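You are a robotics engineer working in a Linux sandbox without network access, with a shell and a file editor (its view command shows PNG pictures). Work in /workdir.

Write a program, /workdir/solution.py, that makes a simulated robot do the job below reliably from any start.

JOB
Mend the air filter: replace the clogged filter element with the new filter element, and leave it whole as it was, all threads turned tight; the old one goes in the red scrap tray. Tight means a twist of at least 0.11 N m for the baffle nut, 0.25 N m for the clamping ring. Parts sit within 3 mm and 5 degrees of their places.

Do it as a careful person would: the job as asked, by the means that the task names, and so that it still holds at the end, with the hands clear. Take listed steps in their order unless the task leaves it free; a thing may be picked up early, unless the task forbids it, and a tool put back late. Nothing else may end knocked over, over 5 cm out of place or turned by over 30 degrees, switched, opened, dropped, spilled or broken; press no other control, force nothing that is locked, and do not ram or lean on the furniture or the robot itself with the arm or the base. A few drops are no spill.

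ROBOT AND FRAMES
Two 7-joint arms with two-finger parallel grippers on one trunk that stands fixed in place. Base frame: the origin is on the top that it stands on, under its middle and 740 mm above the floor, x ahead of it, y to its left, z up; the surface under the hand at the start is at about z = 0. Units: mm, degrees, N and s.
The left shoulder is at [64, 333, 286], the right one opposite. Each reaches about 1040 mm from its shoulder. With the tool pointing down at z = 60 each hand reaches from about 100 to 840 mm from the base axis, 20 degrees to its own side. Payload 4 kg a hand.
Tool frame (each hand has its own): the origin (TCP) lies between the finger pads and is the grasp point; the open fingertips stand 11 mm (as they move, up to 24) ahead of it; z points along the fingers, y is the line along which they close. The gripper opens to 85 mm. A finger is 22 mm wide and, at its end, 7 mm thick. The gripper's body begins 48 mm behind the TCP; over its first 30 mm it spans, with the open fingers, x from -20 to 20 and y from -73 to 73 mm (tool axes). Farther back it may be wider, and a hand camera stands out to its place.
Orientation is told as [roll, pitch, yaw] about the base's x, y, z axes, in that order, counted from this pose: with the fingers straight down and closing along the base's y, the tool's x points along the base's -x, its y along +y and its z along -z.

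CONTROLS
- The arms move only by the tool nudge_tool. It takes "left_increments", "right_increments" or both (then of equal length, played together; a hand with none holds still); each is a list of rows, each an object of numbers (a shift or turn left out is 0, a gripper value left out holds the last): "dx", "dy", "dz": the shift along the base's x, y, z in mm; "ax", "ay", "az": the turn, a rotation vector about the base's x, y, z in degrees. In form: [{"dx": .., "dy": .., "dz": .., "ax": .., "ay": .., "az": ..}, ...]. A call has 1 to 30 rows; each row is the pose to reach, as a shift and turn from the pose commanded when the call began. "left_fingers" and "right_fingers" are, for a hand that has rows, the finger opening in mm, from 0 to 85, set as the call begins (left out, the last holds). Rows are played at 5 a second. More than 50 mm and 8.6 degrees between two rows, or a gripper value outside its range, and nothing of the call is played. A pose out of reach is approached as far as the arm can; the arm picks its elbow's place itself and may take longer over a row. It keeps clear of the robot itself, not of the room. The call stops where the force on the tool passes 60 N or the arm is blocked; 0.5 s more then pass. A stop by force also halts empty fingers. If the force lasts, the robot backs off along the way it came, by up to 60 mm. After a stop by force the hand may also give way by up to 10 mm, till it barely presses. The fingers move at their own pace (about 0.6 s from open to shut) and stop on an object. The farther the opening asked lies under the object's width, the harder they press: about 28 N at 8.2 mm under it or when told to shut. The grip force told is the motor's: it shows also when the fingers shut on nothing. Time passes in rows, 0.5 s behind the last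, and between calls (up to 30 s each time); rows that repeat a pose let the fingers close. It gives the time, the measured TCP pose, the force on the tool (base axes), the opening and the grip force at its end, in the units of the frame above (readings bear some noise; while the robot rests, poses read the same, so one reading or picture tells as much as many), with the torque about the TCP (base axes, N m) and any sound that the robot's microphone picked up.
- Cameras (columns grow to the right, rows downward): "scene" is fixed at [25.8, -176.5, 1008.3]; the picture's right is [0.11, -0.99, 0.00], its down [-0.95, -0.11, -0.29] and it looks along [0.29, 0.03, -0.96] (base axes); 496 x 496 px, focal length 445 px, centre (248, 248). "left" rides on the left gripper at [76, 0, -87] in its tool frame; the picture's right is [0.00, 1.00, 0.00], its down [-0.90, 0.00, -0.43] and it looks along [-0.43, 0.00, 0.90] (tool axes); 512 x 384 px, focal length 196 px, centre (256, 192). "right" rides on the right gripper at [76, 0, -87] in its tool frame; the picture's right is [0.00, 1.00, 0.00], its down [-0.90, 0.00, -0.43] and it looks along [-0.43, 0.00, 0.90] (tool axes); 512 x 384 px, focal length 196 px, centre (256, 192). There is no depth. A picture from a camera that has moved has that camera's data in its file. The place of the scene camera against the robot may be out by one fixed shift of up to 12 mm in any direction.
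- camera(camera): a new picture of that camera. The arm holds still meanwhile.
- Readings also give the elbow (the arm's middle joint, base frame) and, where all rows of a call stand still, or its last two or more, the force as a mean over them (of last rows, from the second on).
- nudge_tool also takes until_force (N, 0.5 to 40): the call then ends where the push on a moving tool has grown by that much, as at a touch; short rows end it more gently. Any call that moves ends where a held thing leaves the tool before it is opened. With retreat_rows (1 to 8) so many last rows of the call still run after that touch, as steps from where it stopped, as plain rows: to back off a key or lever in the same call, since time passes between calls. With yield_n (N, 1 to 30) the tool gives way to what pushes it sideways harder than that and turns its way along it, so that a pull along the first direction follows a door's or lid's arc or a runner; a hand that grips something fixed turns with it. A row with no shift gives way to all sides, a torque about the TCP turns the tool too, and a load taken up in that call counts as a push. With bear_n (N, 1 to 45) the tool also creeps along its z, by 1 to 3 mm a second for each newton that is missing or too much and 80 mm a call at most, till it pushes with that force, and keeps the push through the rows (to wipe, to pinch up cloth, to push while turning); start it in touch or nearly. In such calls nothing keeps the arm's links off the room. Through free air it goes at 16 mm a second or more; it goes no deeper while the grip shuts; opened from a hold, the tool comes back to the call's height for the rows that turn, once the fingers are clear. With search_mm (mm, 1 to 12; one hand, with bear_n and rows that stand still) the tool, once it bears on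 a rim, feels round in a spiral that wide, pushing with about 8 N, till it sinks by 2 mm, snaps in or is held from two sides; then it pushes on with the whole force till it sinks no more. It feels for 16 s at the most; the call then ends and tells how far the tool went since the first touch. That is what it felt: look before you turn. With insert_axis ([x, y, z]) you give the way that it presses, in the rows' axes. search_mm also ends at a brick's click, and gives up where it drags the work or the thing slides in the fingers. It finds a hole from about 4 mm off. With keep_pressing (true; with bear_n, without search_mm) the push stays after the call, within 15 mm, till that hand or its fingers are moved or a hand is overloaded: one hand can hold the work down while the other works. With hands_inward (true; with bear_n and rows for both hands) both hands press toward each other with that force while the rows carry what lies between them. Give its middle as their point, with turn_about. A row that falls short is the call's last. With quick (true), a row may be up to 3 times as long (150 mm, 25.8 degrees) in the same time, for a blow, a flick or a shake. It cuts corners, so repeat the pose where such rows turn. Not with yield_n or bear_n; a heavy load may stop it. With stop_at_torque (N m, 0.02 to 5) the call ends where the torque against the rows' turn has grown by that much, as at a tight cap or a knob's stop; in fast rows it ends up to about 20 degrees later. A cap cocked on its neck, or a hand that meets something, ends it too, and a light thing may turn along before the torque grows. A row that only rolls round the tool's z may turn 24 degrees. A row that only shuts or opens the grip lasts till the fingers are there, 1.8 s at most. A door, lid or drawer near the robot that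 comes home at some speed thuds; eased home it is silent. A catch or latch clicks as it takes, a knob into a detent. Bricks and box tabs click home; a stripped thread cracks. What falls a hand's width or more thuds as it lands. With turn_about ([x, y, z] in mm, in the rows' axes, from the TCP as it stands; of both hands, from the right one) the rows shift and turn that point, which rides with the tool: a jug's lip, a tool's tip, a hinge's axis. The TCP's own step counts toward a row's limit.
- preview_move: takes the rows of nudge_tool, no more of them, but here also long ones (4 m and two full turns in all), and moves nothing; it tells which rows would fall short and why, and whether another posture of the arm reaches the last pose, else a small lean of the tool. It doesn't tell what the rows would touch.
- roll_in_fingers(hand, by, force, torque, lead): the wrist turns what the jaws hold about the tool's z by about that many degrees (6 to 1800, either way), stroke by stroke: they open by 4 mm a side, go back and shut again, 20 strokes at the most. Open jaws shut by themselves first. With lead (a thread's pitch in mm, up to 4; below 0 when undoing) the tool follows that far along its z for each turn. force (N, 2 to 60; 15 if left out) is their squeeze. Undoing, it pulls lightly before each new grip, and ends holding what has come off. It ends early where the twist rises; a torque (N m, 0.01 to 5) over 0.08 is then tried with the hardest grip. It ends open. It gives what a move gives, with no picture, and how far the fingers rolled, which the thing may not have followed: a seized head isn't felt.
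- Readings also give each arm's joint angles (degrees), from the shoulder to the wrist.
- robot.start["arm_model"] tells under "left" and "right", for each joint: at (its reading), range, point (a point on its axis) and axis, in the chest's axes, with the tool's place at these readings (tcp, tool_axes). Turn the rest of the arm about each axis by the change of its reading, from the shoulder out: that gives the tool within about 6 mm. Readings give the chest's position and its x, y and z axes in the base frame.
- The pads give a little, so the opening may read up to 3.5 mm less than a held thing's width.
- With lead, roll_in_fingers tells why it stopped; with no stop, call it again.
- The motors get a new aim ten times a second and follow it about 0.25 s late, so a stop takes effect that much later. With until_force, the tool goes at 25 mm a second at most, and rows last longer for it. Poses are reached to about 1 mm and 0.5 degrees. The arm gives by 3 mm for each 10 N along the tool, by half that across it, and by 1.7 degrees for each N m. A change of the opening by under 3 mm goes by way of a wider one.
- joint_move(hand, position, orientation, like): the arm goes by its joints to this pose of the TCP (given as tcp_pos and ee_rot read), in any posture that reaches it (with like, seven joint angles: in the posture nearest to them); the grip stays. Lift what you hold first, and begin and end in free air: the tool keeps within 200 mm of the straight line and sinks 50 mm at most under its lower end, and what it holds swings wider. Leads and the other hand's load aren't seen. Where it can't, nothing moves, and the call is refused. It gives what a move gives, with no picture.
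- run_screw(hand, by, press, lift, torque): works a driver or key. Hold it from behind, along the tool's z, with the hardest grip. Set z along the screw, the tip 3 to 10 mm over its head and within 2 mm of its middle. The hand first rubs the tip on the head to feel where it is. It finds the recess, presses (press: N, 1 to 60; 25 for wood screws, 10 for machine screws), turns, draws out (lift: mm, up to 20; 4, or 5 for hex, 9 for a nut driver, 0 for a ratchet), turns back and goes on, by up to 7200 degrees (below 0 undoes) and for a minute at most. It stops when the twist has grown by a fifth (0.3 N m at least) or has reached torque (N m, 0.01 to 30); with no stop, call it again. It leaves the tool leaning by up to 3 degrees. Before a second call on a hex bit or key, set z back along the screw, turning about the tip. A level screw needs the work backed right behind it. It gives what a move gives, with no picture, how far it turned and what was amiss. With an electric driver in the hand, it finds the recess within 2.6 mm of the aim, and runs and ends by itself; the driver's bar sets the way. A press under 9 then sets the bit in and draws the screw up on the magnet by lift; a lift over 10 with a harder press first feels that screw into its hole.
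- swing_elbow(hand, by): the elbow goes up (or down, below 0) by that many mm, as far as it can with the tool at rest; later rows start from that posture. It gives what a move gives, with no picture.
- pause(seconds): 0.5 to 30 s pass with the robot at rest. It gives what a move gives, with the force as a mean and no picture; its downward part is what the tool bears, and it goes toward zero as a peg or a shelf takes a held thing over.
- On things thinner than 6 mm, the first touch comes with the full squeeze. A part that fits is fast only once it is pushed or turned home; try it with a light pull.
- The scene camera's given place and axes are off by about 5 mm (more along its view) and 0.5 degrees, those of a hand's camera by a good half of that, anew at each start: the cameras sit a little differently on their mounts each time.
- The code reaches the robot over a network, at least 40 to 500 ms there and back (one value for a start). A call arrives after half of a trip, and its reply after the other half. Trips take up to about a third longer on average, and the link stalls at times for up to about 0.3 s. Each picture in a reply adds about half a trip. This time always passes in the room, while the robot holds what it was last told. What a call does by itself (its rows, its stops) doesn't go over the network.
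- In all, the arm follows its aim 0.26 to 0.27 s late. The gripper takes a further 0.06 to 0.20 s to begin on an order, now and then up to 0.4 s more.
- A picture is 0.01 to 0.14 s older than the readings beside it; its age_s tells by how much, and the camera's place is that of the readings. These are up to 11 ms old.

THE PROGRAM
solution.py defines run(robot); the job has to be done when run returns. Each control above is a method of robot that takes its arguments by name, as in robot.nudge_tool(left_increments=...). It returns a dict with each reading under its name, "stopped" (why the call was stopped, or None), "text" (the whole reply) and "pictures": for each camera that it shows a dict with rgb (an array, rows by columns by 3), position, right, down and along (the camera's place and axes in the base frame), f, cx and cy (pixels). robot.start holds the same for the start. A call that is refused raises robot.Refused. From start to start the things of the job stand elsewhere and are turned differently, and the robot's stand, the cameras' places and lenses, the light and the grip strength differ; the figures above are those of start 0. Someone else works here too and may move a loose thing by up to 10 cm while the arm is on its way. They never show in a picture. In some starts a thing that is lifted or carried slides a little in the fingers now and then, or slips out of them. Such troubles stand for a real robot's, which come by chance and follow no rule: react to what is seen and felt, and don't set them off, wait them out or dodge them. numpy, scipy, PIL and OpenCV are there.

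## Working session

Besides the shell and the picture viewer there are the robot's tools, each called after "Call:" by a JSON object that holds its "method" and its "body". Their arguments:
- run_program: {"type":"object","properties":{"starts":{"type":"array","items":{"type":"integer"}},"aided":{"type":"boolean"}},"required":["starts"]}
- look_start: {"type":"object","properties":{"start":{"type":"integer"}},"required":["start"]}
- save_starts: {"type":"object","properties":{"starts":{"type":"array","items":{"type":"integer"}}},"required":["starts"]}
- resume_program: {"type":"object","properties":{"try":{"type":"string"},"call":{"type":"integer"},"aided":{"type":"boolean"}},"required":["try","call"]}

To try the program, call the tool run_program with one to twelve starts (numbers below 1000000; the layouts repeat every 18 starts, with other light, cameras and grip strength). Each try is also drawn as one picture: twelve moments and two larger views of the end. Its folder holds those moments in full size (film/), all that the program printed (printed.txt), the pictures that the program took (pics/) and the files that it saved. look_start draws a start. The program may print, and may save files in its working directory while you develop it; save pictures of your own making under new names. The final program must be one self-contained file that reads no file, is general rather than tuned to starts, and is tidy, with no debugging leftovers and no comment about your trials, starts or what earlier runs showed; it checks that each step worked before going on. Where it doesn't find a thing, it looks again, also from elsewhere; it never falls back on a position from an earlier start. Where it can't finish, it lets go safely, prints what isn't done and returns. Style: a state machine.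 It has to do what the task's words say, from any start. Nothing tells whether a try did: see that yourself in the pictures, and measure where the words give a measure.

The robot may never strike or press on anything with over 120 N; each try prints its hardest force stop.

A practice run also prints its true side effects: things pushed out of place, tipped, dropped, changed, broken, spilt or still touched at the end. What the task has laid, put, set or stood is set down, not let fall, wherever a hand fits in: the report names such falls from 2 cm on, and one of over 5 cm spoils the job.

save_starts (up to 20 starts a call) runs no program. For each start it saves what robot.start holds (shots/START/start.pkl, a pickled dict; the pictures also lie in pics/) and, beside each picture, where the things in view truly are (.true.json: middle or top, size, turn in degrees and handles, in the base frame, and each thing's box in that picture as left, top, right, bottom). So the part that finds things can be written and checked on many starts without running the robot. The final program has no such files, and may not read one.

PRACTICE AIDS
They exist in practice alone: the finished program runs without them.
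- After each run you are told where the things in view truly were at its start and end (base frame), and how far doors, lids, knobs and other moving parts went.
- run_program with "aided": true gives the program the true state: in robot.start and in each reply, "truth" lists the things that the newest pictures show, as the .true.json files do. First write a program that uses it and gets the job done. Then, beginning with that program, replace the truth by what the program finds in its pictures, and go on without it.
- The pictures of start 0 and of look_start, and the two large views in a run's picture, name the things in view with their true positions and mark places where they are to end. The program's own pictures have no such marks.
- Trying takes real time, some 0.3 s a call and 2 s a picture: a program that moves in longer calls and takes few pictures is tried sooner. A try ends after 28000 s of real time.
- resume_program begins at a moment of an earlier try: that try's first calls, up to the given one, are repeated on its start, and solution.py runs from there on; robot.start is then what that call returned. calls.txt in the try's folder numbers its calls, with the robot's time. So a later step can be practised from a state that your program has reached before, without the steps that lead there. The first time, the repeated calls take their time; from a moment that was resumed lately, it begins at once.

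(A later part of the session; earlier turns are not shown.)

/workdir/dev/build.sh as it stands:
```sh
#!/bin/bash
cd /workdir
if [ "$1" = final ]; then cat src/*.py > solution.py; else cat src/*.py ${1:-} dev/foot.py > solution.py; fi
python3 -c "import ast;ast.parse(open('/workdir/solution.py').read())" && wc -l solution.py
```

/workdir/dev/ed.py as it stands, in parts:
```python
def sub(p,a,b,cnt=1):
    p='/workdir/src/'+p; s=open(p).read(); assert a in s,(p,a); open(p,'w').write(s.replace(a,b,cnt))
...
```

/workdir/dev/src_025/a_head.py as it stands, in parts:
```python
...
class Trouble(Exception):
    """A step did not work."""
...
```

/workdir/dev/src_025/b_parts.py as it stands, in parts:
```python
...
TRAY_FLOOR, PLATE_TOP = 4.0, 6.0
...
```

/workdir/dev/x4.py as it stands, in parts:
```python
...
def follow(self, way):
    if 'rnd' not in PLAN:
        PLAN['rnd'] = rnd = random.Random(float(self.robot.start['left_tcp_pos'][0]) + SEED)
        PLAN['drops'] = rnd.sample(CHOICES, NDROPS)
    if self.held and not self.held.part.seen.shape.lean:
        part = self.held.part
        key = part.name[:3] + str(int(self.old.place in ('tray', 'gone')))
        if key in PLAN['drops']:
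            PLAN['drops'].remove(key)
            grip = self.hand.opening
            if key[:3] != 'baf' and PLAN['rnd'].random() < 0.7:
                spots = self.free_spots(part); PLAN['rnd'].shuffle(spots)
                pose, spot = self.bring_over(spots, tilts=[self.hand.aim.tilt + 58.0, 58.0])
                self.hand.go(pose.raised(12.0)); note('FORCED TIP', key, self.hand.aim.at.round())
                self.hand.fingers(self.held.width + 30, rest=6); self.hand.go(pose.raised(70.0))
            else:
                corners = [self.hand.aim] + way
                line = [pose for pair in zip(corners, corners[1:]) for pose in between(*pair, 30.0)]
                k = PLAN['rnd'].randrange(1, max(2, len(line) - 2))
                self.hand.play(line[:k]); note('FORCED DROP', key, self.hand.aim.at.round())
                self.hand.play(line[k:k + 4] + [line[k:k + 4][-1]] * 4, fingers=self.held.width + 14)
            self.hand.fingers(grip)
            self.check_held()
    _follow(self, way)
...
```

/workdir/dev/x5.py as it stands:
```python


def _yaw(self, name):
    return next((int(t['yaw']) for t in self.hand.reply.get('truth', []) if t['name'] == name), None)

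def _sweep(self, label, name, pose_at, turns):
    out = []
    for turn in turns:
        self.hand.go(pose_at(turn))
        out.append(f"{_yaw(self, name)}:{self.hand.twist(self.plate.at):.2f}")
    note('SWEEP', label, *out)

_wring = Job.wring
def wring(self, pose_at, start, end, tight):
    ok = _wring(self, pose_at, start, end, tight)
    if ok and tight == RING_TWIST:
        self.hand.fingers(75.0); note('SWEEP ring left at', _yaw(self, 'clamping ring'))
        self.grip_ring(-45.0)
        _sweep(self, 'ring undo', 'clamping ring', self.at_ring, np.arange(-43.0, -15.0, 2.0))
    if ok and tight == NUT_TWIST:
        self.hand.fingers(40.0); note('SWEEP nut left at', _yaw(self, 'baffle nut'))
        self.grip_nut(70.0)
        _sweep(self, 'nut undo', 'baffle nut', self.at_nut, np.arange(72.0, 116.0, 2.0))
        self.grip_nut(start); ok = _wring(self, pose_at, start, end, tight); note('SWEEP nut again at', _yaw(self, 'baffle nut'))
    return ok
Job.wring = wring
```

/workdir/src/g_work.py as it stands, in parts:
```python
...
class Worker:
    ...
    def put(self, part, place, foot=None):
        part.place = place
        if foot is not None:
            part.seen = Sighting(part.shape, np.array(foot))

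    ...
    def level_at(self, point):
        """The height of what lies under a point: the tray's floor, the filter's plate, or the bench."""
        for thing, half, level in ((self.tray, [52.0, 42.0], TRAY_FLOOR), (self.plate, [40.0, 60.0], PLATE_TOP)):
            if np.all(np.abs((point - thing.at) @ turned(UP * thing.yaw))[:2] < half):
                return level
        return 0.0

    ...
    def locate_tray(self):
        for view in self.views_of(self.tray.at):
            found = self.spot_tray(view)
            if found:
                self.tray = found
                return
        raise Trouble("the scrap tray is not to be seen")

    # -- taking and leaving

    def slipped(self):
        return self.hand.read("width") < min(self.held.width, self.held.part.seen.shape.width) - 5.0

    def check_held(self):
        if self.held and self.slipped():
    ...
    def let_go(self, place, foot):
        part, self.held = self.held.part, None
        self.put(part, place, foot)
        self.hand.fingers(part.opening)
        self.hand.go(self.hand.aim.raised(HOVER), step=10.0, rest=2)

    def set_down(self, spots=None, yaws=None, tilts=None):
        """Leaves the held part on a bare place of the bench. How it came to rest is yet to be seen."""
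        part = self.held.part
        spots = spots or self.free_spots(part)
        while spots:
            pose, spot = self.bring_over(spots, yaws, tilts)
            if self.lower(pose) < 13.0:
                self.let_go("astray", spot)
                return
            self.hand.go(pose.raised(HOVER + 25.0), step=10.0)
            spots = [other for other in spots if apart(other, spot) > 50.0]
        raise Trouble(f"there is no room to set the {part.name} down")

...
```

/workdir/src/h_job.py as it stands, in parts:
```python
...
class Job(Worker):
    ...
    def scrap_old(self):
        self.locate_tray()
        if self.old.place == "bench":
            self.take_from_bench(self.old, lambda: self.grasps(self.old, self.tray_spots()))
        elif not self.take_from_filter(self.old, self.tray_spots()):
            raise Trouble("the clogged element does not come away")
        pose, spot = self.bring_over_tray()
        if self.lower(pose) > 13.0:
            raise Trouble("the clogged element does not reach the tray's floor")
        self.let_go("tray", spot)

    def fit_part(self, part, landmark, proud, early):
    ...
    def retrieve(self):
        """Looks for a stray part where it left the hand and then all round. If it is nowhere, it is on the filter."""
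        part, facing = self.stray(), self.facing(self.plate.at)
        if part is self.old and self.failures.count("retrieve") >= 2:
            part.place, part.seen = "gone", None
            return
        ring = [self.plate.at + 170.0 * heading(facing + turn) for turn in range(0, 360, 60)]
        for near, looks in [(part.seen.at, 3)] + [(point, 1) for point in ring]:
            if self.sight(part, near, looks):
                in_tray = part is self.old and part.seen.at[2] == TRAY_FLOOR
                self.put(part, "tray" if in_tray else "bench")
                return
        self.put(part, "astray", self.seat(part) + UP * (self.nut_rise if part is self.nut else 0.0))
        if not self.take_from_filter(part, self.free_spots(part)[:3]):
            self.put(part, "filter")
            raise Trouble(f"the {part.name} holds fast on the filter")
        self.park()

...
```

```bash
cd /workdir; W=210 dev/lg 030_start51 76 134
```

```text
76 149 undo_ring>unscrew_ring>swing_round_ring [198.6,-244.9,83.4] [-0.5,62.1,105.1] w 59.2 F [-0.2,-3.5,-0.2] Tz -0.01 clarin[200,-250,73,104,0]
77 152 unscrew_ring>grip_ring>swing_round_ring [204.3,-246.0,84.1] [0.0,61.9,40.3] w 75.5 F [0.3,0.1,-0.6] Tz -0.06 clarin[200,-250,73,105,0]
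78 154 unscrew_ring>grip_ring>fingers [203.3,-247.3,84.1] [0.0,61.9,40.3] w 59.3 F [-0.4,-2.1,0.4] Tz 0.07 clarin[200,-250,73,104,0]
79 156 undo_ring>unscrew_ring>swing_round_ring [199.0,-245.9,84.6] [0.2,61.9,105.6] w 59.3 F [-1.8,-0.4,0.4] Tz -0.02 clarin[200,-250,74,169,0]
80 158 undo_ring>unscrew_ring>is_fast [199.0,-245.9,84.6] [0.2,61.9,105.5] w 59.3 F [-0.8,0.6,0.8] Tz -0.04 stopped in row 4 (left hand): the force on the tool changed by as much as was asked; the c
81 158 undo_ring>unscrew_ring>is_fast [199.0,-245.9,84.5] [0.2,61.9,105.5] w 59.3 F [-1.4,0.0,1.1] Tz -0.02
82 162 unscrew_ring>grip_ring>swing_round_ring [204.6,-246.3,81.8] [-0.4,61.8,40.3] w 75.5 F [0.5,-0.9,-0.1] Tz -0.02
83 163 unscrew_ring>grip_ring>fingers [204.4,-246.2,82.0] [-0.5,61.9,40.2] w 59.2 F [-0.8,1.1,1.4] Tz -0.05 clarin[200,-250,74,170,0]
84 165 undo_ring>unscrew_ring>swing_round_ring [198.3,-244.6,82.5] [-0.5,61.9,105.0] w 59.2 F [-2.1,1.3,0.1] Tz 0.0 clarin[200,-250,74,-125,0]
85 167 undo_ring>unscrew_ring>is_fast [198.3,-244.6,82.5] [-0.6,61.8,104.9] w 59.2 F [-1.3,4.4,0.2] Tz 0.01 clarin[200,-250,74,-126,0] stopped in row 5 (left hand): the force on the tool changed by as much as w
86 168 undo_ring>unscrew_ring>is_fast [198.3,-244.6,82.5] [-0.6,61.8,104.9] w 59.2 F [-1.5,5.8,0.3] Tz 0.01
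87 172 unscrew_ring>grip_ring>swing_round_ring [203.9,-246.8,82.3] [0.3,62.0,40.8] w 75.1 F [0.7,-0.6,0.1] Tz 0.01
88 173 unscrew_ring>grip_ring>fingers [204.1,-246.7,82.3] [0.3,62.0,40.8] w 58.8 F [0.7,0.6,0.4] Tz -0.01
89 176 undo_ring>unscrew_ring>swing_round_ring [198.8,-244.7,82.7] [-0.4,61.8,105.0] w 58.8 F [-0.6,0.4,0.0] Tz 0.0 clarin[200,-250,74,-61,0]
90 178 undo_ring>unscrew_ring>is_fast [199.2,-246.8,87.5] [-0.3,61.8,105.4] w 58.8 F [0.6,0.2,-0.7] Tz -0.05 filbow[200,-251,111,-90,0] bowgua[200,-251,97,-90,0] clarin[200,-252,79,-60,0]
91 179 undo_ring>unscrew_ring>is_fast [198.2,-245.7,85.1] [-0.4,61.7,105.3] w 58.8 F [-0.4,0.1,0.8] Tz 0.0 clarin[199,-250,77,-60,0]
92 180 undo_ring>leave_ring>fingers [198.1,-245.7,85.1] [-0.4,61.7,105.3] w 79.7 F [0.2,0.0,-0.1] Tz -0.01 clarin[200,-250,74,-60,0]
93 182 undo_ring>leave_ring>swing_round_ring [200.5,-246.1,82.7] [0.3,61.9,80.9] w 79.7 F [-0.4,-0.4,0.2] Tz 0.01
94 183 undo_ring>leave_ring [211.8,-182.3,114.9] [-0.2,61.9,80.4] w 84.8 F [0.5,-0.1,-0.2] Tz 0.02
95 184 undo_ring>leave_ring [216.4,-160.5,234.3] [0.0,61.8,80.5] w 84.8 F [0.0,0.0,0.1] Tz -0.01
96 193 undo_ring>leave_ring>jump [191.5,-186.4,229.7] [0.0,0.1,88.4] w 84.8 F [-0.7,0.6,-0.5] Tz -0.01
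## STATE remove_stack after call 96
97 195 costed>go_over>fingers [191.5,-186.3,229.5] [0.0,0.1,88.5] w 61.9 F [0.4,-0.5,0.1] Tz -0.04
99 196 go_over>follow>follow [197.9,-251.5,193.1] [0.0,0.0,88.4] w 61.9 F [0.1,1.2,0.9] Tz -0.03
## take bowl  lean 0.0 [199.7,-250.7,60.0] 0 score 0.0 cost 0 of 36
100 197 take_from_filter>close_on>settle [199.0,-250.8,193.4] [0.0,0.1,88.5] w 61.9 F [0.5,0.3,1.5] Tz 0.01
101 200 remove_stack>take_from_filter>close_on [200.9,-250.6,145.9] [0.0,0.0,88.4] w 61.9 F [0.3,-0.1,0.4] Tz 0.04
102 201 take_from_filter>close_on>settle [199.9,-250.4,147.4] [0.0,0.1,88.4] w 61.9 F [0.0,-0.5,0.5] Tz 0.01
103 203 take_from_filter>close_on>fingers [199.9,-250.4,147.2] [0.0,0.1,88.5] w 39.8 F [-0.5,-0.3,-0.2] Tz -0.03
104 205 remove_stack>take_from_filter>lift [200.6,-249.4,154.5] [-0.1,0.1,88.5] w 39.8 F [0.3,0.6,2.1] Tz 0.03 filbow[201,-250,119,-90,0] bowgua[201,-250,105,-90,0] clarin[200,-250,76,-61,0] stopped in row 5 (l
105 206 remove_stack>take_from_filter>lift [199.8,-250.1,154.1] [-0.3,0.4,88.4] w 39.8 F [-1.3,1.6,14.0] Tz 0.01 filbow[200,-250,119,-89,1] bowgua[200,-250,105,-90,1] clarin[200,-250,76,-61,1]
## remove_stack: the ring still holds the bowl
## STATE recover after call 105
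106 208 recover>fingers [199.6,-249.8,154.2] [-0.3,0.4,88.4] w 60.0 F [0.1,0.2,0.0] Tz 0.01 filbow[200,-250,111,-90,0] bowgua[200,-250,97,-90,0] clarin[200,-250,74,-61,0]
107 209 recover [200.6,-249.3,165.3] [0.1,-0.1,88.4] w 60.0 F [-0.7,0.0,-0.4] Tz -0.01
## STATE undo_ring after call 107
109 211 travel>follow>follow [194.1,-187.5,230.4] [0.1,-0.1,88.4] w 60.0 F [-0.7,-0.2,0.1] Tz -0.04
110 212 undo_ring>reach_for_ring>fingers [194.1,-187.6,230.3] [0.1,-0.1,88.9] w 84.8 F [0.1,0.4,0.0] Tz -0.03
111 219 undo_ring>reach_for_ring>jump [214.7,-161.5,208.9] [-0.1,62.0,80.5] w 84.8 F [-0.7,0.4,-0.3] Tz 0.01
112 220 undo_ring>reach_for_ring [210.4,-181.6,114.8] [-0.1,62.1,80.5] w 84.8 F [0.9,-0.3,-0.5] Tz 0.0
113 221 undo_ring>reach_for_ring>settle [211.5,-181.5,116.7] [-0.1,62.0,80.5] w 84.8 F [0.8,0.0,-0.5] Tz 0.01
114 225 undo_ring>reach_for_ring [200.6,-246.8,85.2] [-0.1,62.0,80.5] w 84.8 F [-0.8,0.4,-0.4] Tz 0.02
115 226 undo_ring>reach_for_ring>settle [200.8,-245.8,84.3] [-0.1,62.0,80.5] w 84.8 F [-0.6,0.9,-0.5] Tz 0.02
116 229 unscrew_ring>grip_ring>swing_round_ring [204.5,-246.8,83.3] [0.4,61.8,40.9] w 74.7 F [0.4,0.1,0.2] Tz 0.03
117 230 unscrew_ring>grip_ring>fingers [204.2,-246.6,83.7] [0.4,61.8,41.0] w 58.6 F [-1.3,2.6,0.6] Tz 0.02 clarin[200,-250,74,-60,0]
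118 233 undo_ring>unscrew_ring>swing_round_ring [199.6,-247.2,86.0] [0.5,61.9,105.6] w 58.6 F [-1.4,-7.6,-0.8] Tz -0.04 filbow[200,-250,111,-88,0] bowgua[200,-250,97,-88,0] clarin[200,-250,76,-17,1]
119 234 undo_ring>unscrew_ring>is_fast [199.4,-246.8,85.2] [0.8,62.3,105.8] w 58.6 F [-0.6,-3.5,0.6] Tz -0.03 filbow[201,-250,111,-85,0] bowgua[201,-249,97,-84,0] clarin[200,-250,76,-18,2] stopped in row 2 (lef
120 235 undo_ring>unscrew_ring>is_fast [199.4,-246.8,85.3] [0.5,62.0,106.0] w 58.6 F [-0.1,-5.5,0.7] Tz -0.04
121 239 unscrew_ring>grip_ring>swing_round_ring [204.8,-246.8,83.3] [0.5,61.7,40.8] w 75.8 F [0.2,-1.2,0.4] Tz -0.01 clarin[200,-250,74,-18,0]
122 240 unscrew_ring>grip_ring>fingers [204.3,-246.9,83.7] [0.6,61.8,40.8] w 58.4 F [-0.9,1.6,-0.4] Tz -0.03 bowgua[201,-249,97,-85,0]
123 243 undo_ring>unscrew_ring>swing_round_ring [198.4,-244.8,83.9] [-0.5,61.9,105.1] w 58.4 F [-0.7,0.3,0.6] Tz -0.01 filbow[200,-250,111,-85,0] bowgua[200,-250,97,-84,0] clarin[200,-250,74,48,1]
124 245 undo_ring>unscrew_ring>is_fast [199.5,-244.6,87.8] [-0.4,62.0,105.1] w 58.4 F [0.3,-0.3,-0.2] Tz 0.02 clarin[201,-250,78,47,1]
125 246 undo_ring>unscrew_ring>is_fast [198.4,-244.5,84.5] [-0.4,62.0,105.1] w 58.4 F [0.4,-0.9,0.1] Tz 0.01 clarin[200,-250,75,47,1]
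126 247 undo_ring>leave_ring>fingers [198.5,-244.5,84.4] [-0.3,62.0,105.1] w 80.0 F [-0.6,0.6,-0.6] Tz 0.0 clarin[200,-250,74,48,0]
127 249 undo_ring>leave_ring>swing_round_ring [201.3,-244.6,83.1] [-0.5,62.1,79.9] w 80.0 F [-0.1,0.1,-0.5] Tz 0.01
128 250 undo_ring>leave_ring [211.7,-179.6,116.1] [0.3,62.0,80.8] w 85.0 F [-0.7,0.1,-0.1] Tz -0.03
129 251 undo_ring>leave_ring [215.5,-161.1,234.1] [0.4,61.9,81.0] w 85.0 F [-0.4,-0.9,0.0] Tz -0.02
130 259 undo_ring>leave_ring>jump [191.8,-186.1,230.1] [-0.2,-0.2,88.6] w 85.0 F [-0.4,0.0,-1.0] Tz 0.0
## STATE remove_stack after call 130
131 261 costed>go_over>fingers [191.8,-186.0,229.9] [-0.2,-0.2,88.6] w 62.3 F [0.4,0.0,0.2] Tz -0.01
133 262 go_over>follow>follow [200.0,-246.8,194.4] [0.0,0.2,103.5] w 62.3 F [0.0,-0.2,0.6] Tz 0.01
## take bowl  lean 0.0 [199.7,-250.7,60.0] 0 score 0.0 cost 0 of 36
134 263 take_from_filter>close_on>settle [199.8,-251.5,192.2] [-0.2,-0.2,103.5] w 62.3 F [0.6,0.3,0.0] Tz 0.01
```

```bash
cd /workdir; cp -r src dev/src_030; cat dev/ed.py; python3 - <<'E'
import sys; sys.path.insert(0,'dev')
from ed import sub
sub('g_work.py', '''        raise Trouble("the scrap tray is not to be seen")

    # -- taking''', '''        raise Trouble("the scrap tray is not to be seen")

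    def in_tray(self, part):
        """Whether a part's place is within the tray, as a new look shows the tray."""
        self.locate_tray()
        return self.level_at(part.seen.at) == TRAY_FLOOR

    # -- taking''')
sub('h_job.py', '''        self.let_go("tray", spot)
''', '''        self.let_go("astray", spot)
        if not self.in_tray(self.old):
            raise Trouble("the clogged element stands beside the tray")
        self.put(self.old, "tray")
''')
sub('h_job.py', '''                in_tray = part is self.old and part.seen.at[2] == TRAY_FLOOR
                self.put(part, "tray" if in_tray else "bench")
''', '''                self.put(part, "tray" if part is self.old and self.in_tray(part) else "bench")
''')
E
diff -r src dev/src_030; W=200 dev/lg 030_start37 184 210
```

```text
def sub(p,a,b,cnt=1):
    p='/workdir/src/'+p; s=open(p).read(); assert a in s,(p,a); open(p,'w').write(s.replace(a,b,cnt))
def cut(p,a,b,new=''):
    p='/workdir/src/'+p; s=open(p).read(); i=s.index(a); j=s.index(b,i) if b else len(s); open(p,'w').write(s[:i]+new+s[j:])
diff -r src/g_work.py dev/src_030/g_work.py
286,290d285
<     def in_tray(self, part):
<         """Whether a part's place is within the tray, as a new look shows the tray."""
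<         self.locate_tray()
<         return self.level_at(part.seen.at) == TRAY_FLOOR
< 
diff -r src/h_job.py dev/src_030/h_job.py
370,373c370
<         self.let_go("astray", spot)
<         if not self.in_tray(self.old):
<             raise Trouble("the clogged element stands beside the tray")
<         self.put(self.old, "tray")
---
>         self.let_go("tray", spot)
424c421,422
<                 self.put(part, "tray" if part is self.old and self.in_tray(part) else "bench")
---
>                 in_tray = part is self.old and part.seen.at[2] == TRAY_FLOOR
>                 self.put(part, "tray" if in_tray else "bench")
184 remove_nut>park>look PIC
## STATE scrap_old after call 184
186 370 views_of>follow>follow [247.5,-330.4,152.6] [-0.2,-0.1,105.8] w 42.2 F [0.2,-0.9,0.4] Tz 0.02
187 locate_tray>views_of>look PIC
188 371 costed>go_over>fingers [247.4,-330.4,152.8] [-0.2,-0.1,105.8] w 44.2 F [-0.1,0.1,-0.5] Tz 0.06
190 373 go_over>follow>follow [199.9,-253.2,147.2] [-0.1,-8.0,118.8] w 44.2 F [0.1,0.4,0.6] Tz 0.03
## take clogg lean 0.0 [200.3,-250.4,64.0] 0 score 0.0 cost 9 of 32
191 374 take_from_filter>close_on>settle [201.1,-252.3,146.7] [-0.1,-8.0,118.8] w 44.2 F [0.2,-0.9,-0.2] Tz -0.04
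192 377 scrap_old>take_from_filter>close_on [202.7,-250.0,100.4] [-0.1,-8.1,118.6] w 44.2 F [-0.4,-0.4,-0.7] Tz 0.0
193 378 take_from_filter>close_on>settle [201.4,-251.3,100.7] [-0.1,-8.1,118.5] w 44.2 F [-0.9,0.5,0.8] Tz 0.01
194 380 take_from_filter>close_on>fingers [201.4,-251.2,100.6] [-0.1,-8.1,118.5] w 25.8 F [-0.3,-0.1,-0.8] Tz -0.01
195 382 scrap_old>take_from_filter>lift [200.8,-252.0,109.6] [-0.1,-8.1,118.5] w 25.8 F [0.1,-0.5,-0.4] Tz 0.0 cloele[200,-250,89,-90,0]
196 384 scrap_old>take_from_filter>lift [200.5,-252.1,161.3] [-0.1,-8.1,118.5] w 25.8 F [-0.2,-0.1,-0.3] Tz -0.01 cloele[200,-251,141,-90,0]
198 387 bring_over_tray>bring_over>follow [231.4,-318.6,163.6] [0.1,-8.2,-173.2] w 25.8 F [1.2,0.5,-0.3] Tz -0.01 cloele[230,-319,143,-17,0]
## FORCED DROP clo0 [ 231. -318.  164.]
199 389 bring_over_tray>bring_over>follow [245.1,-348.4,158.1] [-0.1,-8.2,-142.8] w 40.1 F [0.3,0.6,-0.1] Tz 0.0 cloele[213,-350,13,-163,90] scrtra[264,-418,13,-79,0]
200 391 bring_over>follow>fingers [245.1,-348.3,158.1] [-0.1,-8.2,-142.3] w 14.2 F [0.4,-0.6,0.7] Tz 0.0
## scrap_old: the clogged element slipped out of the fingers
## STATE recover after call 200
201 392 recover>fingers [245.1,-348.3,158.1] [-0.1,-8.2,-142.3] w 14.2 F [-1.0,-0.3,0.1] Tz -0.02
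202 393 recover>fingers [245.1,-348.3,158.1] [-0.1,-8.2,-142.3] w 43.9 F [-0.6,0.0,-0.8] Tz -0.01
203 394 recover [244.9,-348.3,178.5] [-0.1,-8.1,-142.3] w 43.9 F [-0.6,0.1,0.6] Tz -0.01
## STATE retrieve after call 203
205 396 views_of>follow>follow [191.0,-363.0,149.7] [-0.2,-0.1,-164.8] w 43.9 F [0.3,0.3,0.1] Tz 0.02
206 sight>views_of>look PIC
## sight clogg True lean 90.0 [213.6,-351.1,4.0] 108 0.88
## STATE fit_new after call 206
208 399 views_of>follow>follow [248.9,-284.6,148.1] [-0.1,-0.1,-158.3] w 43.9 F [0.1,-0.2,-1.1] Tz -0.01
209 sight>views_of>look PIC
210 400 costed>go_over>fingers [248.9,-284.9,148.3] [-0.1,-0.1,-158.3] w 43.9 F [0.9,-0.4,0.5] Tz 0.0
```

```bash
cd /workdir; sed -e "s/        PLAN\['drops'\] = rnd.sample(CHOICES, NDROPS)/        rnd.sample(CHOICES, NDROPS); PLAN['drops'] = ['clo0']/" -e "s/random() < 0.7:/random() < 0.2:/" dev/x4.py > dev/x5.py; diff dev/x4.py dev/x5.py; dev/build.sh dev/x5.py
```

```text
9c9
<         PLAN['drops'] = rnd.sample(CHOICES, NDROPS)
---
>         rnd.sample(CHOICES, NDROPS); PLAN['drops'] = ['clo0']
16c16
<             if key[:3] != 'baf' and PLAN['rnd'].random() < 0.7:
---
>             if key[:3] != 'baf' and PLAN['rnd'].random() < 0.2:
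1678 solution.py
```

Call:
{"method": "run_program", "body": {"starts": [37,54,56,59,61,62,64,68], "aided": true}}

```text
start 37: the program ran to its end; ended at 533 s after 296 calls; force stops 0; side effects: filter clogged was dropped, not set down; picture: runs/031_start37/film.png
truly, at the start (base frame, mm): new filter element middle [299.0, -264.0, 16.0], turned 162.0 degrees; filter bowl middle [200.0, -250.0, 111.0], turned -90.0 degrees; bowl guard middle [200.0, -250.0, 97.0], turned -90.0 degrees; baffle nut middle [200.0, -250.0, 106.0], turned -90.0 degrees; clamping ring middle [200.0, -250.0, 68.0], turned -90.0 degrees; red scrap tray top [260.0, -385.0, 4.0], turned -90.0 degrees; leaflet middle [518.0, -241.0, 133.0], turned -90.0 degrees; piping chart middle [544.0, 200.0, 133.0], turned -90.0 degrees; black tube plug middle [241.0, -44.0, 7.0], turned -90.0 degrees; scrap tray middle [260.0, -385.0, 13.0], turned -90.0 degrees; blue tube plug middle [189.0, -53.0, 7.0], turned -90.0 degrees
truly, at the end (base frame, mm): new filter element middle [299.0, -264.0, 16.0], turned 162.0 degrees; filter bowl middle [60.0, -160.0, 51.0], turned -57.0 degrees; bowl guard middle [60.0, -160.0, 37.0], turned -57.0 degrees; clamping ring middle [60.0, -160.0, 10.0], turned 42.0 degrees; clogged filter element middle [219.0, -341.0, 13.0], turned 93.0 degrees; red scrap tray top [261.0, -399.0, 4.0], turned -87.0 degrees; blue tube plug middle [189.0, -53.0, 7.0], turned -90.0 degrees; black tube plug middle [241.0, -44.0, 7.0], turned -90.0 degrees; black tube plug middle [137.0, -41.0, 7.0], turned -90.0 degrees; blue tube plug middle [85.0, -51.0, 7.0], turned -90.0 degrees; scrap tray middle [261.0, -399.0, 13.0], turned -87.0 degrees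; leaflet middle [518.0, -241.0, 133.0], turned -90.0 degrees
remove_stack: the ring still holds the bowl
scrap_old: the clogged element slipped out of the fingers
scrap_old: the fingers met something on their way down to the clogged element
scrap_old: the fingers met something on their way down to the clogged element
scrap_old: the fingers met something on their way down to the clogged element
scrap_old: the fingers met something on their way down to the clogged element
Not done: the clogged element is not in the scrap tray; the new element is not in the filter; the baffle nut has not been tightened on it; the clamping ring has not been tightened again.

start 54: the program ran to its end; ended at 795 s after 402 calls; force stops 0; side effects: filter clogged was dropped, not set down; picture: runs/031_start54/film.png
truly, at the start (base frame, mm): new filter element middle [288.0, -291.0, 16.0], turned 36.0 degrees; filter bowl middle [200.0, -250.0, 111.0], turned -90.0 degrees; bowl guard middle [200.0, -250.0, 97.0], turned -90.0 degrees; baffle nut middle [200.0, -250.0, 106.0], turned -90.0 degrees; clamping ring middle [200.0, -250.0, 68.0], turned -90.0 degrees; red scrap tray top [260.0, -385.0, 4.0], turned -90.0 degrees; leaflet middle [509.0, -246.0, 133.0], turned -93.0 degrees; piping chart middle [544.0, 200.0, 133.0], turned -90.0 degrees; scrap tray middle [260.0, -385.0, 13.0], turned -90.0 degrees
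truly, at the end (base frame, mm): filter bowl middle [200.0, -251.0, 111.0], turned -135.0 degrees; bowl guard middle [200.0, -250.0, 97.0], turned -134.0 degrees; baffle nut middle [200.0, -250.0, 106.0], turned 101.0 degrees; clamping ring middle [200.0, -250.0, 68.0], turned -123.0 degrees; clogged filter element middle [227.0, -405.0, 17.0], turned 156.0 degrees; red scrap tray top [259.0, -386.0, 4.0], turned -89.0 degrees; blue tube plug middle [189.0, -53.0, 7.0], turned -90.0 degrees; black tube plug middle [241.0, -44.0, 7.0], turned -90.0 degrees; black tube plug middle [137.0, -41.0, 7.0], turned -90.0 degrees; blue tube plug middle [85.0, -51.0, 7.0], turned -90.0 degrees; scrap tray middle [259.0, -386.0, 13.0], turned -89.0 degrees; leaflet middle [509.0, -246.0, 133.0], turned -93.0 degrees
scrap_old: the clogged element slipped out of the fingers
Turned with 0.20 N m; 0.11 N m is tight.
Turned with 0.60 N m; 0.25 N m is tight.
The filter is mended.

start 56: the program ran to its end; ended at 521 s after 255 calls; force stops 0; side effects: filter clogged was dropped, not set down; picture: runs/031_start56/film.png
truly, at the start (base frame, mm): new filter element middle [116.0, -214.0, 16.0], turned 102.0 degrees; filter bowl middle [200.0, -250.0, 111.0], turned -90.0 degrees; bowl guard middle [200.0, -250.0, 97.0], turned -90.0 degrees; baffle nut middle [200.0, -250.0, 106.0], turned -90.0 degrees; clamping ring middle [200.0, -250.0, 68.0], turned -90.0 degrees; red scrap tray top [260.0, -385.0, 4.0], turned -90.0 degrees; scrap tray middle [260.0, -385.0, 13.0], turned -90.0 degrees; leaflet middle [530.0, -256.0, 133.0], turned -91.0 degrees; piping chart middle [544.0, 200.0, 133.0], turned -90.0 degrees
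truly, at the end (base frame, mm): new filter element middle [116.0, -214.0, 16.0], turned 102.0 degrees; filter bowl middle [341.0, -252.0, 51.0], turned -94.0 degrees; bowl guard middle [341.0, -251.0, 37.0], turned -95.0 degrees; baffle nut middle [50.0, -151.0, 10.0], turned -24.0 degrees; clamping ring middle [341.0, -251.0, 10.0], turned -47.0 degrees; clogged filter element middle [163.0, -346.0, 13.0], turned 10.0 degrees; red scrap tray top [261.0, -397.0, 4.0], turned -85.0 degrees; blue tube plug middle [189.0, -53.0, 7.0], turned -90.0 degrees; black tube plug middle [241.0, -44.0, 7.0], turned -90.0 degrees; black tube plug middle [137.0, -41.0, 7.0], turned -90.0 degrees; blue tube plug middle [85.0, -51.0, 7.0], turned -90.0 degrees; scrap tray middle [261.0, -397.0, 13.0], turned -85.0 degrees; leaflet middle [530.0, -256.0, 133.0], turned -91.0 degrees
scrap_old: the clogged element slipped out of the fingers
scrap_old: the hand cannot get at the clogged element
move_awkward: the hand cannot get at the clogged element
move_awkward: the hand cannot get at the clogged element
move_awkward: the hand cannot get at the clogged element
move_awkward: the hand cannot get at the clogged element
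move_awkward: the hand cannot get at the clogged element
Not done: the clogged element is not in the scrap tray; the new element is not in the filter; the baffle nut has not been tightened on it; the clamping ring has not been tightened again.

start 59: the program ran to its end; ended at 918 s after 465 calls; force stops 0; side effects: none; picture: runs/031_start59/film.png
truly, at the start (base frame, mm): new filter element middle [346.0, -195.0, 16.0], turned -116.0 degrees; filter bowl middle [200.0, -250.0, 111.0], turned -90.0 degrees; bowl guard middle [200.0, -250.0, 97.0], turned -90.0 degrees; baffle nut middle [200.0, -250.0, 106.0], turned -90.0 degrees; clamping ring middle [200.0, -250.0, 68.0], turned -90.0 degrees; red scrap tray top [260.0, -385.0, 4.0], turned -90.0 degrees; leaflet middle [537.0, -258.0, 133.0], turned -90.0 degrees; piping chart middle [544.0, 200.0, 133.0], turned -90.0 degrees; black tube plug middle [241.0, -44.0, 7.0], turned -90.0 degrees; blue tube plug middle [189.0, -53.0, 7.0], turned -90.0 degrees; scrap tray middle [260.0, -385.0, 13.0], turned -90.0 degrees
truly, at the end (base frame, mm): filter bowl middle [200.0, -249.0, 111.0], turned -46.0 degrees; bowl guard middle [200.0, -249.0, 97.0], turned -47.0 degrees; baffle nut middle [200.0, -250.0, 106.0], turned 123.0 degrees; clamping ring middle [200.0, -250.0, 68.0], turned -39.0 degrees; clogged filter element middle [265.0, -392.0, 17.0], turned 1.0 degrees; red scrap tray top [260.0, -393.0, 4.0], turned -88.0 degrees; blue tube plug middle [189.0, -53.0, 7.0], turned -90.0 degrees; black tube plug middle [241.0, -44.0, 7.0], turned -90.0 degrees; black tube plug middle [137.0, -41.0, 7.0], turned -90.0 degrees; blue tube plug middle [85.0, -51.0, 7.0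], turned -90.0 degrees; scrap tray middle [260.0, -393.0, 13.0], turned -88.0 degrees; leaflet middle [537.0, -258.0, 133.0], turned -90.0 degrees
scrap_old: the clogged element slipped out of the fingers
start_nut: the hand cannot get at the baffle nut
Turned with 0.21 N m; 0.11 N m is tight.
Turned with 0.49 N m; 0.25 N m is tight.
The filter is mended.

start 61: the program ran to its end; ended at 915 s after 509 calls; force stops 0; side effects: filter clogged on the floor; scrap tray was pushed out of place; filter clogged was dropped, not set down; picture: runs/031_start61/film.png
truly, at the start (base frame, mm): new filter element middle [299.0, -283.0, 16.0], turned 77.0 degrees; filter bowl middle [200.0, -300.0, 111.0], turned -90.0 degrees; bowl guard middle [200.0, -300.0, 97.0], turned -90.0 degrees; baffle nut middle [200.0, -300.0, 106.0], turned -90.0 degrees; clamping ring middle [200.0, -300.0, 68.0], turned -90.0 degrees; red scrap tray top [260.0, -435.0, 4.0], turned -90.0 degrees; scrap tray middle [260.0, -435.0, 13.0], turned -90.0 degrees; piping chart middle [544.0, 150.0, 133.0], turned -90.0 degrees; leaflet middle [527.0, -299.0, 133.0], turned -89.0 degrees
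truly, at the end (base frame, mm): filter bowl middle [200.0, -300.0, 111.0], turned -45.0 degrees; bowl guard middle [201.0, -300.0, 97.0], turned -46.0 degrees; baffle nut middle [200.0, -300.0, 106.0], turned -25.0 degrees; clamping ring middle [200.0, -300.0, 68.0], turned -35.0 degrees; clogged filter element middle [-787.0, -1801.0, -724.0], turned -36.0 degrees; red scrap tray top [195.0, -399.0, 12.0], turned -176.0 degrees; blue tube plug middle [189.0, -103.0, 7.0], turned -90.0 degrees; black tube plug middle [241.0, -94.0, 7.0], turned -90.0 degrees; black tube plug middle [137.0, -91.0, 7.0], turned -90.0 degrees; scrap tray middle [195.0, -400.0, 20.0], turned -176.0 degrees; blue tube plug middle [85.0, -101.0, 7.0], turned -90.0 degrees; leaflet middle [527.0, -299.0, 133.0], turned -89.0 degrees
scrap_old: the clogged element slipped out of the fingers
scrap_old: the clogged element slipped out of the fingers
recover: a pose was out of the arm's reach
recover: a pose was out of the arm's reach
retrieve: the fingers did not close on the clogged element
retrieve: the fingers did not close on the clogged element
Turned with 0.22 N m; 0.11 N m is tight.
Turned with 0.56 N m; 0.25 N m is tight.
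Not done: the clogged element is not in the scrap tray.

start 62: the program ran to its end; ended at 854 s after 448 calls; force stops 0; side effects: filter clogged was dropped, not set down; picture: runs/031_start62/film.png
truly, at the start (base frame, mm): new filter element middle [239.0, -307.0, 16.0], turned 140.0 degrees; filter bowl middle [200.0, -200.0, 111.0], turned -90.0 degrees; bowl guard middle [200.0, -200.0, 97.0], turned -90.0 degrees; baffle nut middle [200.0, -200.0, 106.0], turned -90.0 degrees; clamping ring middle [200.0, -200.0, 68.0], turned -90.0 degrees; red scrap tray top [309.0, -193.0, 4.0], turned -27.0 degrees; leaflet middle [515.0, -194.0, 133.0], turned -91.0 degrees; scrap tray middle [309.0, -193.0, 13.0], turned -27.0 degrees; black tube plug middle [241.0, 6.0, 7.0], turned -90.0 degrees; piping chart middle [544.0, 250.0, 133.0], turned -90.0 degrees
truly, at the end (base frame, mm): filter bowl middle [201.0, -200.0, 111.0], turned -23.0 degrees; bowl guard middle [201.0, -200.0, 97.0], turned -23.0 degrees; baffle nut middle [200.0, -200.0, 106.0], turned -167.0 degrees; clamping ring middle [200.0, -200.0, 68.0], turned -15.0 degrees; clogged filter element middle [309.0, -191.0, 20.0], turned -153.0 degrees; red scrap tray top [309.0, -193.0, 4.0], turned -27.0 degrees; scrap tray middle [309.0, -193.0, 13.0], turned -27.0 degrees; blue tube plug middle [189.0, -3.0, 7.0], turned -90.0 degrees; black tube plug middle [241.0, 6.0, 7.0], turned -90.0 degrees; black tube plug middle [137.0, 9.0, 7.0], turned -90.0 degrees; blue tube plug middle [85.0, -1.0, 7.0], turned -90.0 degrees; leaflet middle [515.0, -194.0, 133.0], turned -91.0 degrees
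scrap_old: the clogged element slipped out of the fingers
Turned with 0.22 N m; 0.11 N m is tight.
fit_stack: stopped in row 7 (left hand): the held thing left the tool; the commanded pose is now the measured one
fit_stack: stopped in row 8 (left hand): the held thing left the tool; the commanded pose is now the measured one
Turned with 0.56 N m; 0.25 N m is tight.
The filter is mended.

start 64: the program ran to its end; ended at 982 s after 475 calls; force stops 0; side effects: none; picture: runs/031_start64/film.png
truly, at the start (base frame, mm): new filter element middle [74.0, -202.0, 16.0], turned -51.0 degrees; filter bowl middle [200.0, -200.0, 111.0], turned -90.0 degrees; bowl guard middle [200.0, -200.0, 97.0], turned -90.0 degrees; baffle nut middle [200.0, -200.0, 106.0], turned -90.0 degrees; clamping ring middle [200.0, -200.0, 68.0], turned -90.0 degrees; red scrap tray top [260.0, -335.0, 4.0], turned -90.0 degrees; leaflet middle [529.0, -195.0, 133.0], turned -90.0 degrees
truly, at the end (base frame, mm): filter bowl middle [200.0, -200.0, 111.0], turned -91.0 degrees; bowl guard middle [200.0, -200.0, 97.0], turned -90.0 degrees; baffle nut middle [200.0, -200.0, 106.0], turned -174.0 degrees; clamping ring middle [200.0, -200.0, 68.0], turned -77.0 degrees; clogged filter element middle [269.0, -335.0, 17.0], turned -179.0 degrees; red scrap tray top [260.0, -335.0, 4.0], turned -90.0 degrees; blue tube plug middle [189.0, -3.0, 7.0], turned -90.0 degrees; black tube plug middle [241.0, 6.0, 7.0], turned -90.0 degrees; black tube plug middle [137.0, 9.0, 7.0], turned -90.0 degrees; blue tube plug middle [85.0, -1.0, 7.0], turned -90.0 degrees; scrap tray middle [260.0, -335.0, 13.0], turned -90.0 degrees; leaflet middle [529.0, -195.0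, 133.0], turned -90.0 degrees
scrap_old: the clogged element slipped out of the fingers
start_nut: stopped in row 5 (left hand): the held thing left the tool; the commanded pose is now the measured one
start_nut: the baffle nut does not take the thread
Turned with 0.20 N m; 0.11 N m is tight.
Turned with 0.63 N m; 0.25 N m is tight.
The filter is mended.

start 68: the program ran to its end; ended at 852 s after 424 calls; force stops 0; side effects: filter clogged was dropped, not set down; picture: runs/031_start68/film.png
truly, at the start (base frame, mm): new filter element middle [302.0, -162.0, 16.0], turned -140.0 degrees; filter bowl middle [200.0, -300.0, 111.0], turned -90.0 degrees; bowl guard middle [200.0, -300.0, 97.0], turned -90.0 degrees; baffle nut middle [200.0, -300.0, 106.0], turned -90.0 degrees; clamping ring middle [200.0, -300.0, 68.0], turned -90.0 degrees; red scrap tray top [314.0, -280.0, 4.0], turned 0.0 degrees; leaflet middle [523.0, -310.0, 133.0], turned -90.0 degrees; piping chart middle [544.0, 150.0, 133.0], turned -90.0 degrees
truly, at the end (base frame, mm): filter bowl middle [199.0, -300.0, 111.0], turned -55.0 degrees; bowl guard middle [199.0, -300.0, 97.0], turned -52.0 degrees; baffle nut middle [200.0, -300.0, 106.0], turned 69.0 degrees; clamping ring middle [200.0, -300.0, 68.0], turned 40.0 degrees; clogged filter element middle [316.0, -281.0, 20.0], turned -107.0 degrees; red scrap tray top [314.0, -280.0, 4.0], turned -1.0 degrees; scrap tray middle [314.0, -280.0, 13.0], turned -1.0 degrees; blue tube plug middle [189.0, -103.0, 7.0], turned -90.0 degrees; black tube plug middle [241.0, -94.0, 7.0], turned -90.0 degrees; black tube plug middle [137.0, -91.0, 7.0], turned -90.0 degrees; blue tube plug middle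 [85.0, -101.0, 7.0], turned -90.0 degrees; leaflet middle [523.0, -310.0, 133.0], turned -90.0 degrees
remove_stack: the ring still holds the bowl
scrap_old: the clogged element slipped out of the fingers
Turned with 0.21 N m; 0.11 N m is tight.
Turned with 0.54 N m; 0.25 N m is tight.
The filter is mended.
```

```bash
cd /workdir; for s in 37 54 56 59 61 62 64 68; do echo == $s; grep -A1 "FORCED" runs/031_start$s/log.txt | cut -c1-220; grep "sight clogg" runs/031_start$s/log.txt | head -3; done; W=230 dev/lg 031_start37 212 260
```

```text
== 37
## FORCED DROP clo0 [ 235. -326.  148.]
223 434 bring_over_tray>bring_over>follow [249.3,-359.7,135.5] [-0.2,-8.0,-142.4] w 40.0 F [0.2,0.1,-0.5] Tz -0.01 cloele[219,-341,13,93,90] scrtra[263,-398,13,-87,0]
## sight clogg True lean 90.0 [218.6,-342.0,0.0] 183 0.86
== 54
## FORCED DROP clo0 [ 256. -375.  153.]
195 384 bring_over_tray>bring_over>follow [260.6,-384.7,85.1] [-0.3,-8.2,-104.7] w 40.0 F [-0.6,-0.2,0.2] Tz 0.03 scrtra[259,-386,13,-89,0] heard: thud
## sight clogg True lean 90.0 [225.6,-406.1,4.0] 65 0.86
== 56
## FORCED DROP clo0 [ 231. -318.  149.]
194 433 bring_over_tray>bring_over>follow [250.3,-362.5,132.0] [0.0,-7.8,-135.0] w 39.9 F [-0.4,1.0,-0.1] Tz 0.0 scrtra[261,-397,13,-85,0]
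## sight clogg True lean 90.0 [163.8,-347.5,0.0] 99 0.87
== 59
## FORCED DROP clo0 [ 236. -326.  167.]
194 390 bring_over_tray>bring_over>follow [253.9,-363.8,161.6] [-0.2,-8.3,-119.7] w 39.4 F [0.1,-0.8,1.0] Tz -0.02 scrtra[260,-393,13,-88,0] heard: thud
## sight clogg True lean 90.0 [255.5,-314.9,0.0] 46 0.82
== 61
## FORCED DROP clo0 [ 223. -351.  163.]
192 383 bring_over_tray>bring_over>follow [257.2,-431.5,135.8] [-0.2,16.1,119.3] w 40.0 F [0.3,-0.1,0.7] Tz 0.0 cloele[300,-378,13,-94,90] scrtra[260,-436,13,-91,0] heard: thud
## sight clogg True lean 90.0 [298.8,-378.9,0.0] 177 0.84
## sight clogg False lean 0.0 [182.1,-357.4,0.0] 0 0.0
## sight clogg False lean 0.0 [182.1,-357.4,0.0] 0 0.0
== 62
## FORCED DROP clo0 [ 307. -192.  176.]
189 375 bring_over_tray>bring_over>follow [309.2,-191.6,85.8] [0.2,8.3,175.7] w 39.9 F [-0.2,0.0,0.3] Tz 0.0 cloele[309,-191,20,-153,0] heard: thud
## sight clogg True lean 0.0 [310.0,-190.9,4.0] 0 0.95
== 64
## FORCED TIP clo0 [  36. -102.   40.]
188 407 bring_over>follow>fingers [34.5,-102.2,40.8] [-0.1,57.8,-5.6] w 55.9 F [-0.5,-0.2,0.7] Tz -0.01 cloele[32,-102,13,84,90]
## sight clogg True lean 90.0 [31.2,-102.1,0.0] -3 0.73
== 68
## FORCED DROP clo0 [ 314. -280.  176.]
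220 443 bring_over_tray>bring_over>follow [313.6,-279.1,87.3] [-0.2,0.1,-142.4] w 39.5 F [-0.1,0.0,0.4] Tz -0.01 cloele[316,-281,20,-107,0] scrtra[314,-280,13,-1,0] heard: thud
## sight clogg True lean 0.0 [315.9,-281.6,4.0] 0 0.61
212 417 costed>go_over>fingers [246.9,-330.8,150.3] [0.2,0.1,105.8] w 44.3 F [0.9,0.4,0.3] Tz 0.04
214 419 go_over>follow>follow [201.3,-251.8,146.6] [0.2,-7.9,118.7] w 44.3 F [-0.7,-0.1,0.9] Tz -0.01
## take clogg lean 0.0 [200.1,-250.4,64.0] 0 score 0.0 cost 9 of 32
215 422 scrap_old>take_from_filter>close_on [202.2,-251.3,100.2] [0.2,-7.9,118.6] w 44.3 F [0.2,0.4,0.3] Tz 0.03
216 423 take_from_filter>close_on>settle [201.4,-251.1,100.0] [0.2,-7.9,118.6] w 44.3 F [-0.3,-0.4,-0.1] Tz 0.03
217 424 take_from_filter>close_on>settle [201.2,-252.4,100.0] [-0.1,-8.3,118.7] w 44.3 F [-0.4,0.0,0.4] Tz -0.01
218 426 take_from_filter>close_on>fingers [201.2,-252.3,99.7] [-0.1,-8.3,118.7] w 26.0 F [0.2,-0.2,-0.2] Tz 0.02
219 427 scrap_old>take_from_filter>lift [200.5,-252.1,109.4] [-0.1,-8.3,118.7] w 26.0 F [-0.1,-0.4,0.4] Tz 0.0 cloele[199,-250,89,-90,0]
220 429 scrap_old>take_from_filter>lift [199.3,-253.3,161.8] [-0.1,-8.3,118.7] w 26.0 F [0.2,0.0,-0.5] Tz 0.0 cloele[198,-251,142,-90,0]
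222 432 bring_over_tray>bring_over>follow [234.9,-325.9,148.5] [-0.1,-8.0,-173.0] w 26.0 F [1.2,0.3,-0.1] Tz 0.01 cloele[232,-326,129,-22,0]
## FORCED DROP clo0 [ 235. -326.  148.]
223 434 bring_over_tray>bring_over>follow [249.3,-359.7,135.5] [-0.2,-8.0,-142.4] w 40.0 F [0.2,0.1,-0.5] Tz -0.01 cloele[219,-341,13,93,90] scrtra[263,-398,13,-87,0]
224 436 bring_over>follow>fingers [249.3,-359.7,135.5] [-0.2,-8.0,-142.4] w 14.0 F [-0.9,-0.8,-0.5] Tz 0.01
## scrap_old: the clogged element slipped out of the fingers
## STATE recover after call 224
225 437 recover>fingers [249.3,-359.7,135.5] [-0.2,-8.0,-142.4] w 14.0 F [0.2,-0.1,-1.0] Tz -0.03
226 439 recover>fingers [249.3,-359.7,135.5] [-0.2,-8.0,-142.4] w 43.9 F [0.3,0.0,-0.9] Tz 0.0
227 440 recover [249.7,-359.8,155.2] [-0.2,-8.0,-142.4] w 43.9 F [-0.4,-0.6,-0.5] Tz -0.02
## STATE retrieve after call 227
229 443 views_of>follow>follow [196.2,-346.8,149.6] [-0.3,0.0,165.3] w 43.9 F [-1.3,-0.5,-0.4] Tz -0.02
230 sight>views_of>look PIC
## sight clogg True lean 90.0 [218.6,-342.0,0.0] 183 0.86
232 445 views_of>follow>follow [221.1,-348.0,149.2] [-0.4,0.0,135.4] w 43.9 F [-0.3,-0.6,0.1] Tz 0.0
233 locate_tray>views_of>look PIC
## STATE scrap_old after call 233
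235 448 views_of>follow>follow [246.8,-346.1,149.5] [-0.2,-0.1,105.4] w 43.9 F [0.7,0.1,-0.6] Tz 0.01
236 locate_tray>views_of>look PIC
238 450 views_of>follow>follow [203.1,-288.1,148.0] [-0.2,-0.1,103.1] w 43.9 F [-0.3,-1.8,-0.4] Tz -0.03
239 sight>views_of>look PIC
240 451 costed>go_over>fingers [203.2,-288.2,148.1] [-0.2,-0.1,103.1] w 43.9 F [0.7,0.0,0.4] Tz -0.02
242 455 go_over>follow>follow [213.5,-342.0,72.3] [-0.2,-16.0,-175.4] w 43.9 F [-0.2,-0.1,0.1] Tz 0.01
## take clogg lean 90.0 [219.0,-341.9,0.0] 185 score 0.83 cost 121 of 7
243 scrap_old>take_from_bench>look PIC
244 456 scrap_old>take_from_bench [213.4,-342.0,72.5] [-0.2,-16.0,-175.4] w 43.9 F [-0.3,-0.9,-0.5] Tz 0.02
245 457 take_from_bench>close_on>settle [212.1,-342.5,72.6] [-0.2,-16.0,-175.4] w 43.9 F [0.7,0.2,-0.1] Tz 0.04
246 459 scrap_old>take_from_bench>close_on [212.6,-343.6,46.0] [0.1,-16.1,-175.6] w 43.9 F [-0.3,1.2,0.7] Tz 0.0 scrtra[262,-397,13,-87,0] stopped in row 9 (left hand): the force on the tool changed by as much as was asked; the c
## scrap_old: the fingers met something on their way down to the clogged element
## STATE recover after call 246
247 461 recover>fingers [211.9,-343.4,45.8] [0.0,-16.0,-175.6] w 64.2 F [0.2,-0.2,-0.2] Tz -0.03 cloele[219,-342,13,93,90] scrtra[262,-398,13,-87,0]
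248 462 recover [210.9,-342.5,66.4] [0.1,-16.0,-175.6] w 64.2 F [0.5,0.5,0.5] Tz 0.01
## STATE scrap_old after call 248
250 469 views_of>follow>follow [247.0,-346.9,150.6] [0.0,0.0,105.5] w 64.2 F [0.3,0.0,-0.4] Tz 0.03
251 locate_tray>views_of>look PIC
253 471 views_of>follow>follow [234.6,-290.6,150.1] [0.0,-0.2,73.3] w 64.2 F [0.9,-0.8,0.6] Tz 0.02
254 sight>views_of>look PIC
255 473 costed>go_over>fingers [234.3,-290.7,150.1] [0.0,-0.3,73.3] w 44.1 F [0.4,-0.2,-0.9] Tz -0.01
257 476 go_over>follow>follow [210.7,-341.8,73.2] [-0.3,23.7,3.8] w 44.1 F [0.8,0.2,0.1] Tz -0.02
## take clogg lean 90.0 [218.6,-341.4,0.0] 184 score 0.64 cost 121 of 7
258 scrap_old>take_from_bench>look PIC
259 477 scrap_old>take_from_bench [210.7,-341.8,73.4] [-0.3,23.7,3.8] w 44.1 F [-0.3,0.5,0.0] Tz -0.02
260 478 take_from_bench>close_on>settle [212.6,-342.2,73.0] [0.3,24.1,4.0] w 44.1 F [-0.5,-0.5,-0.3] Tz 0.0
```

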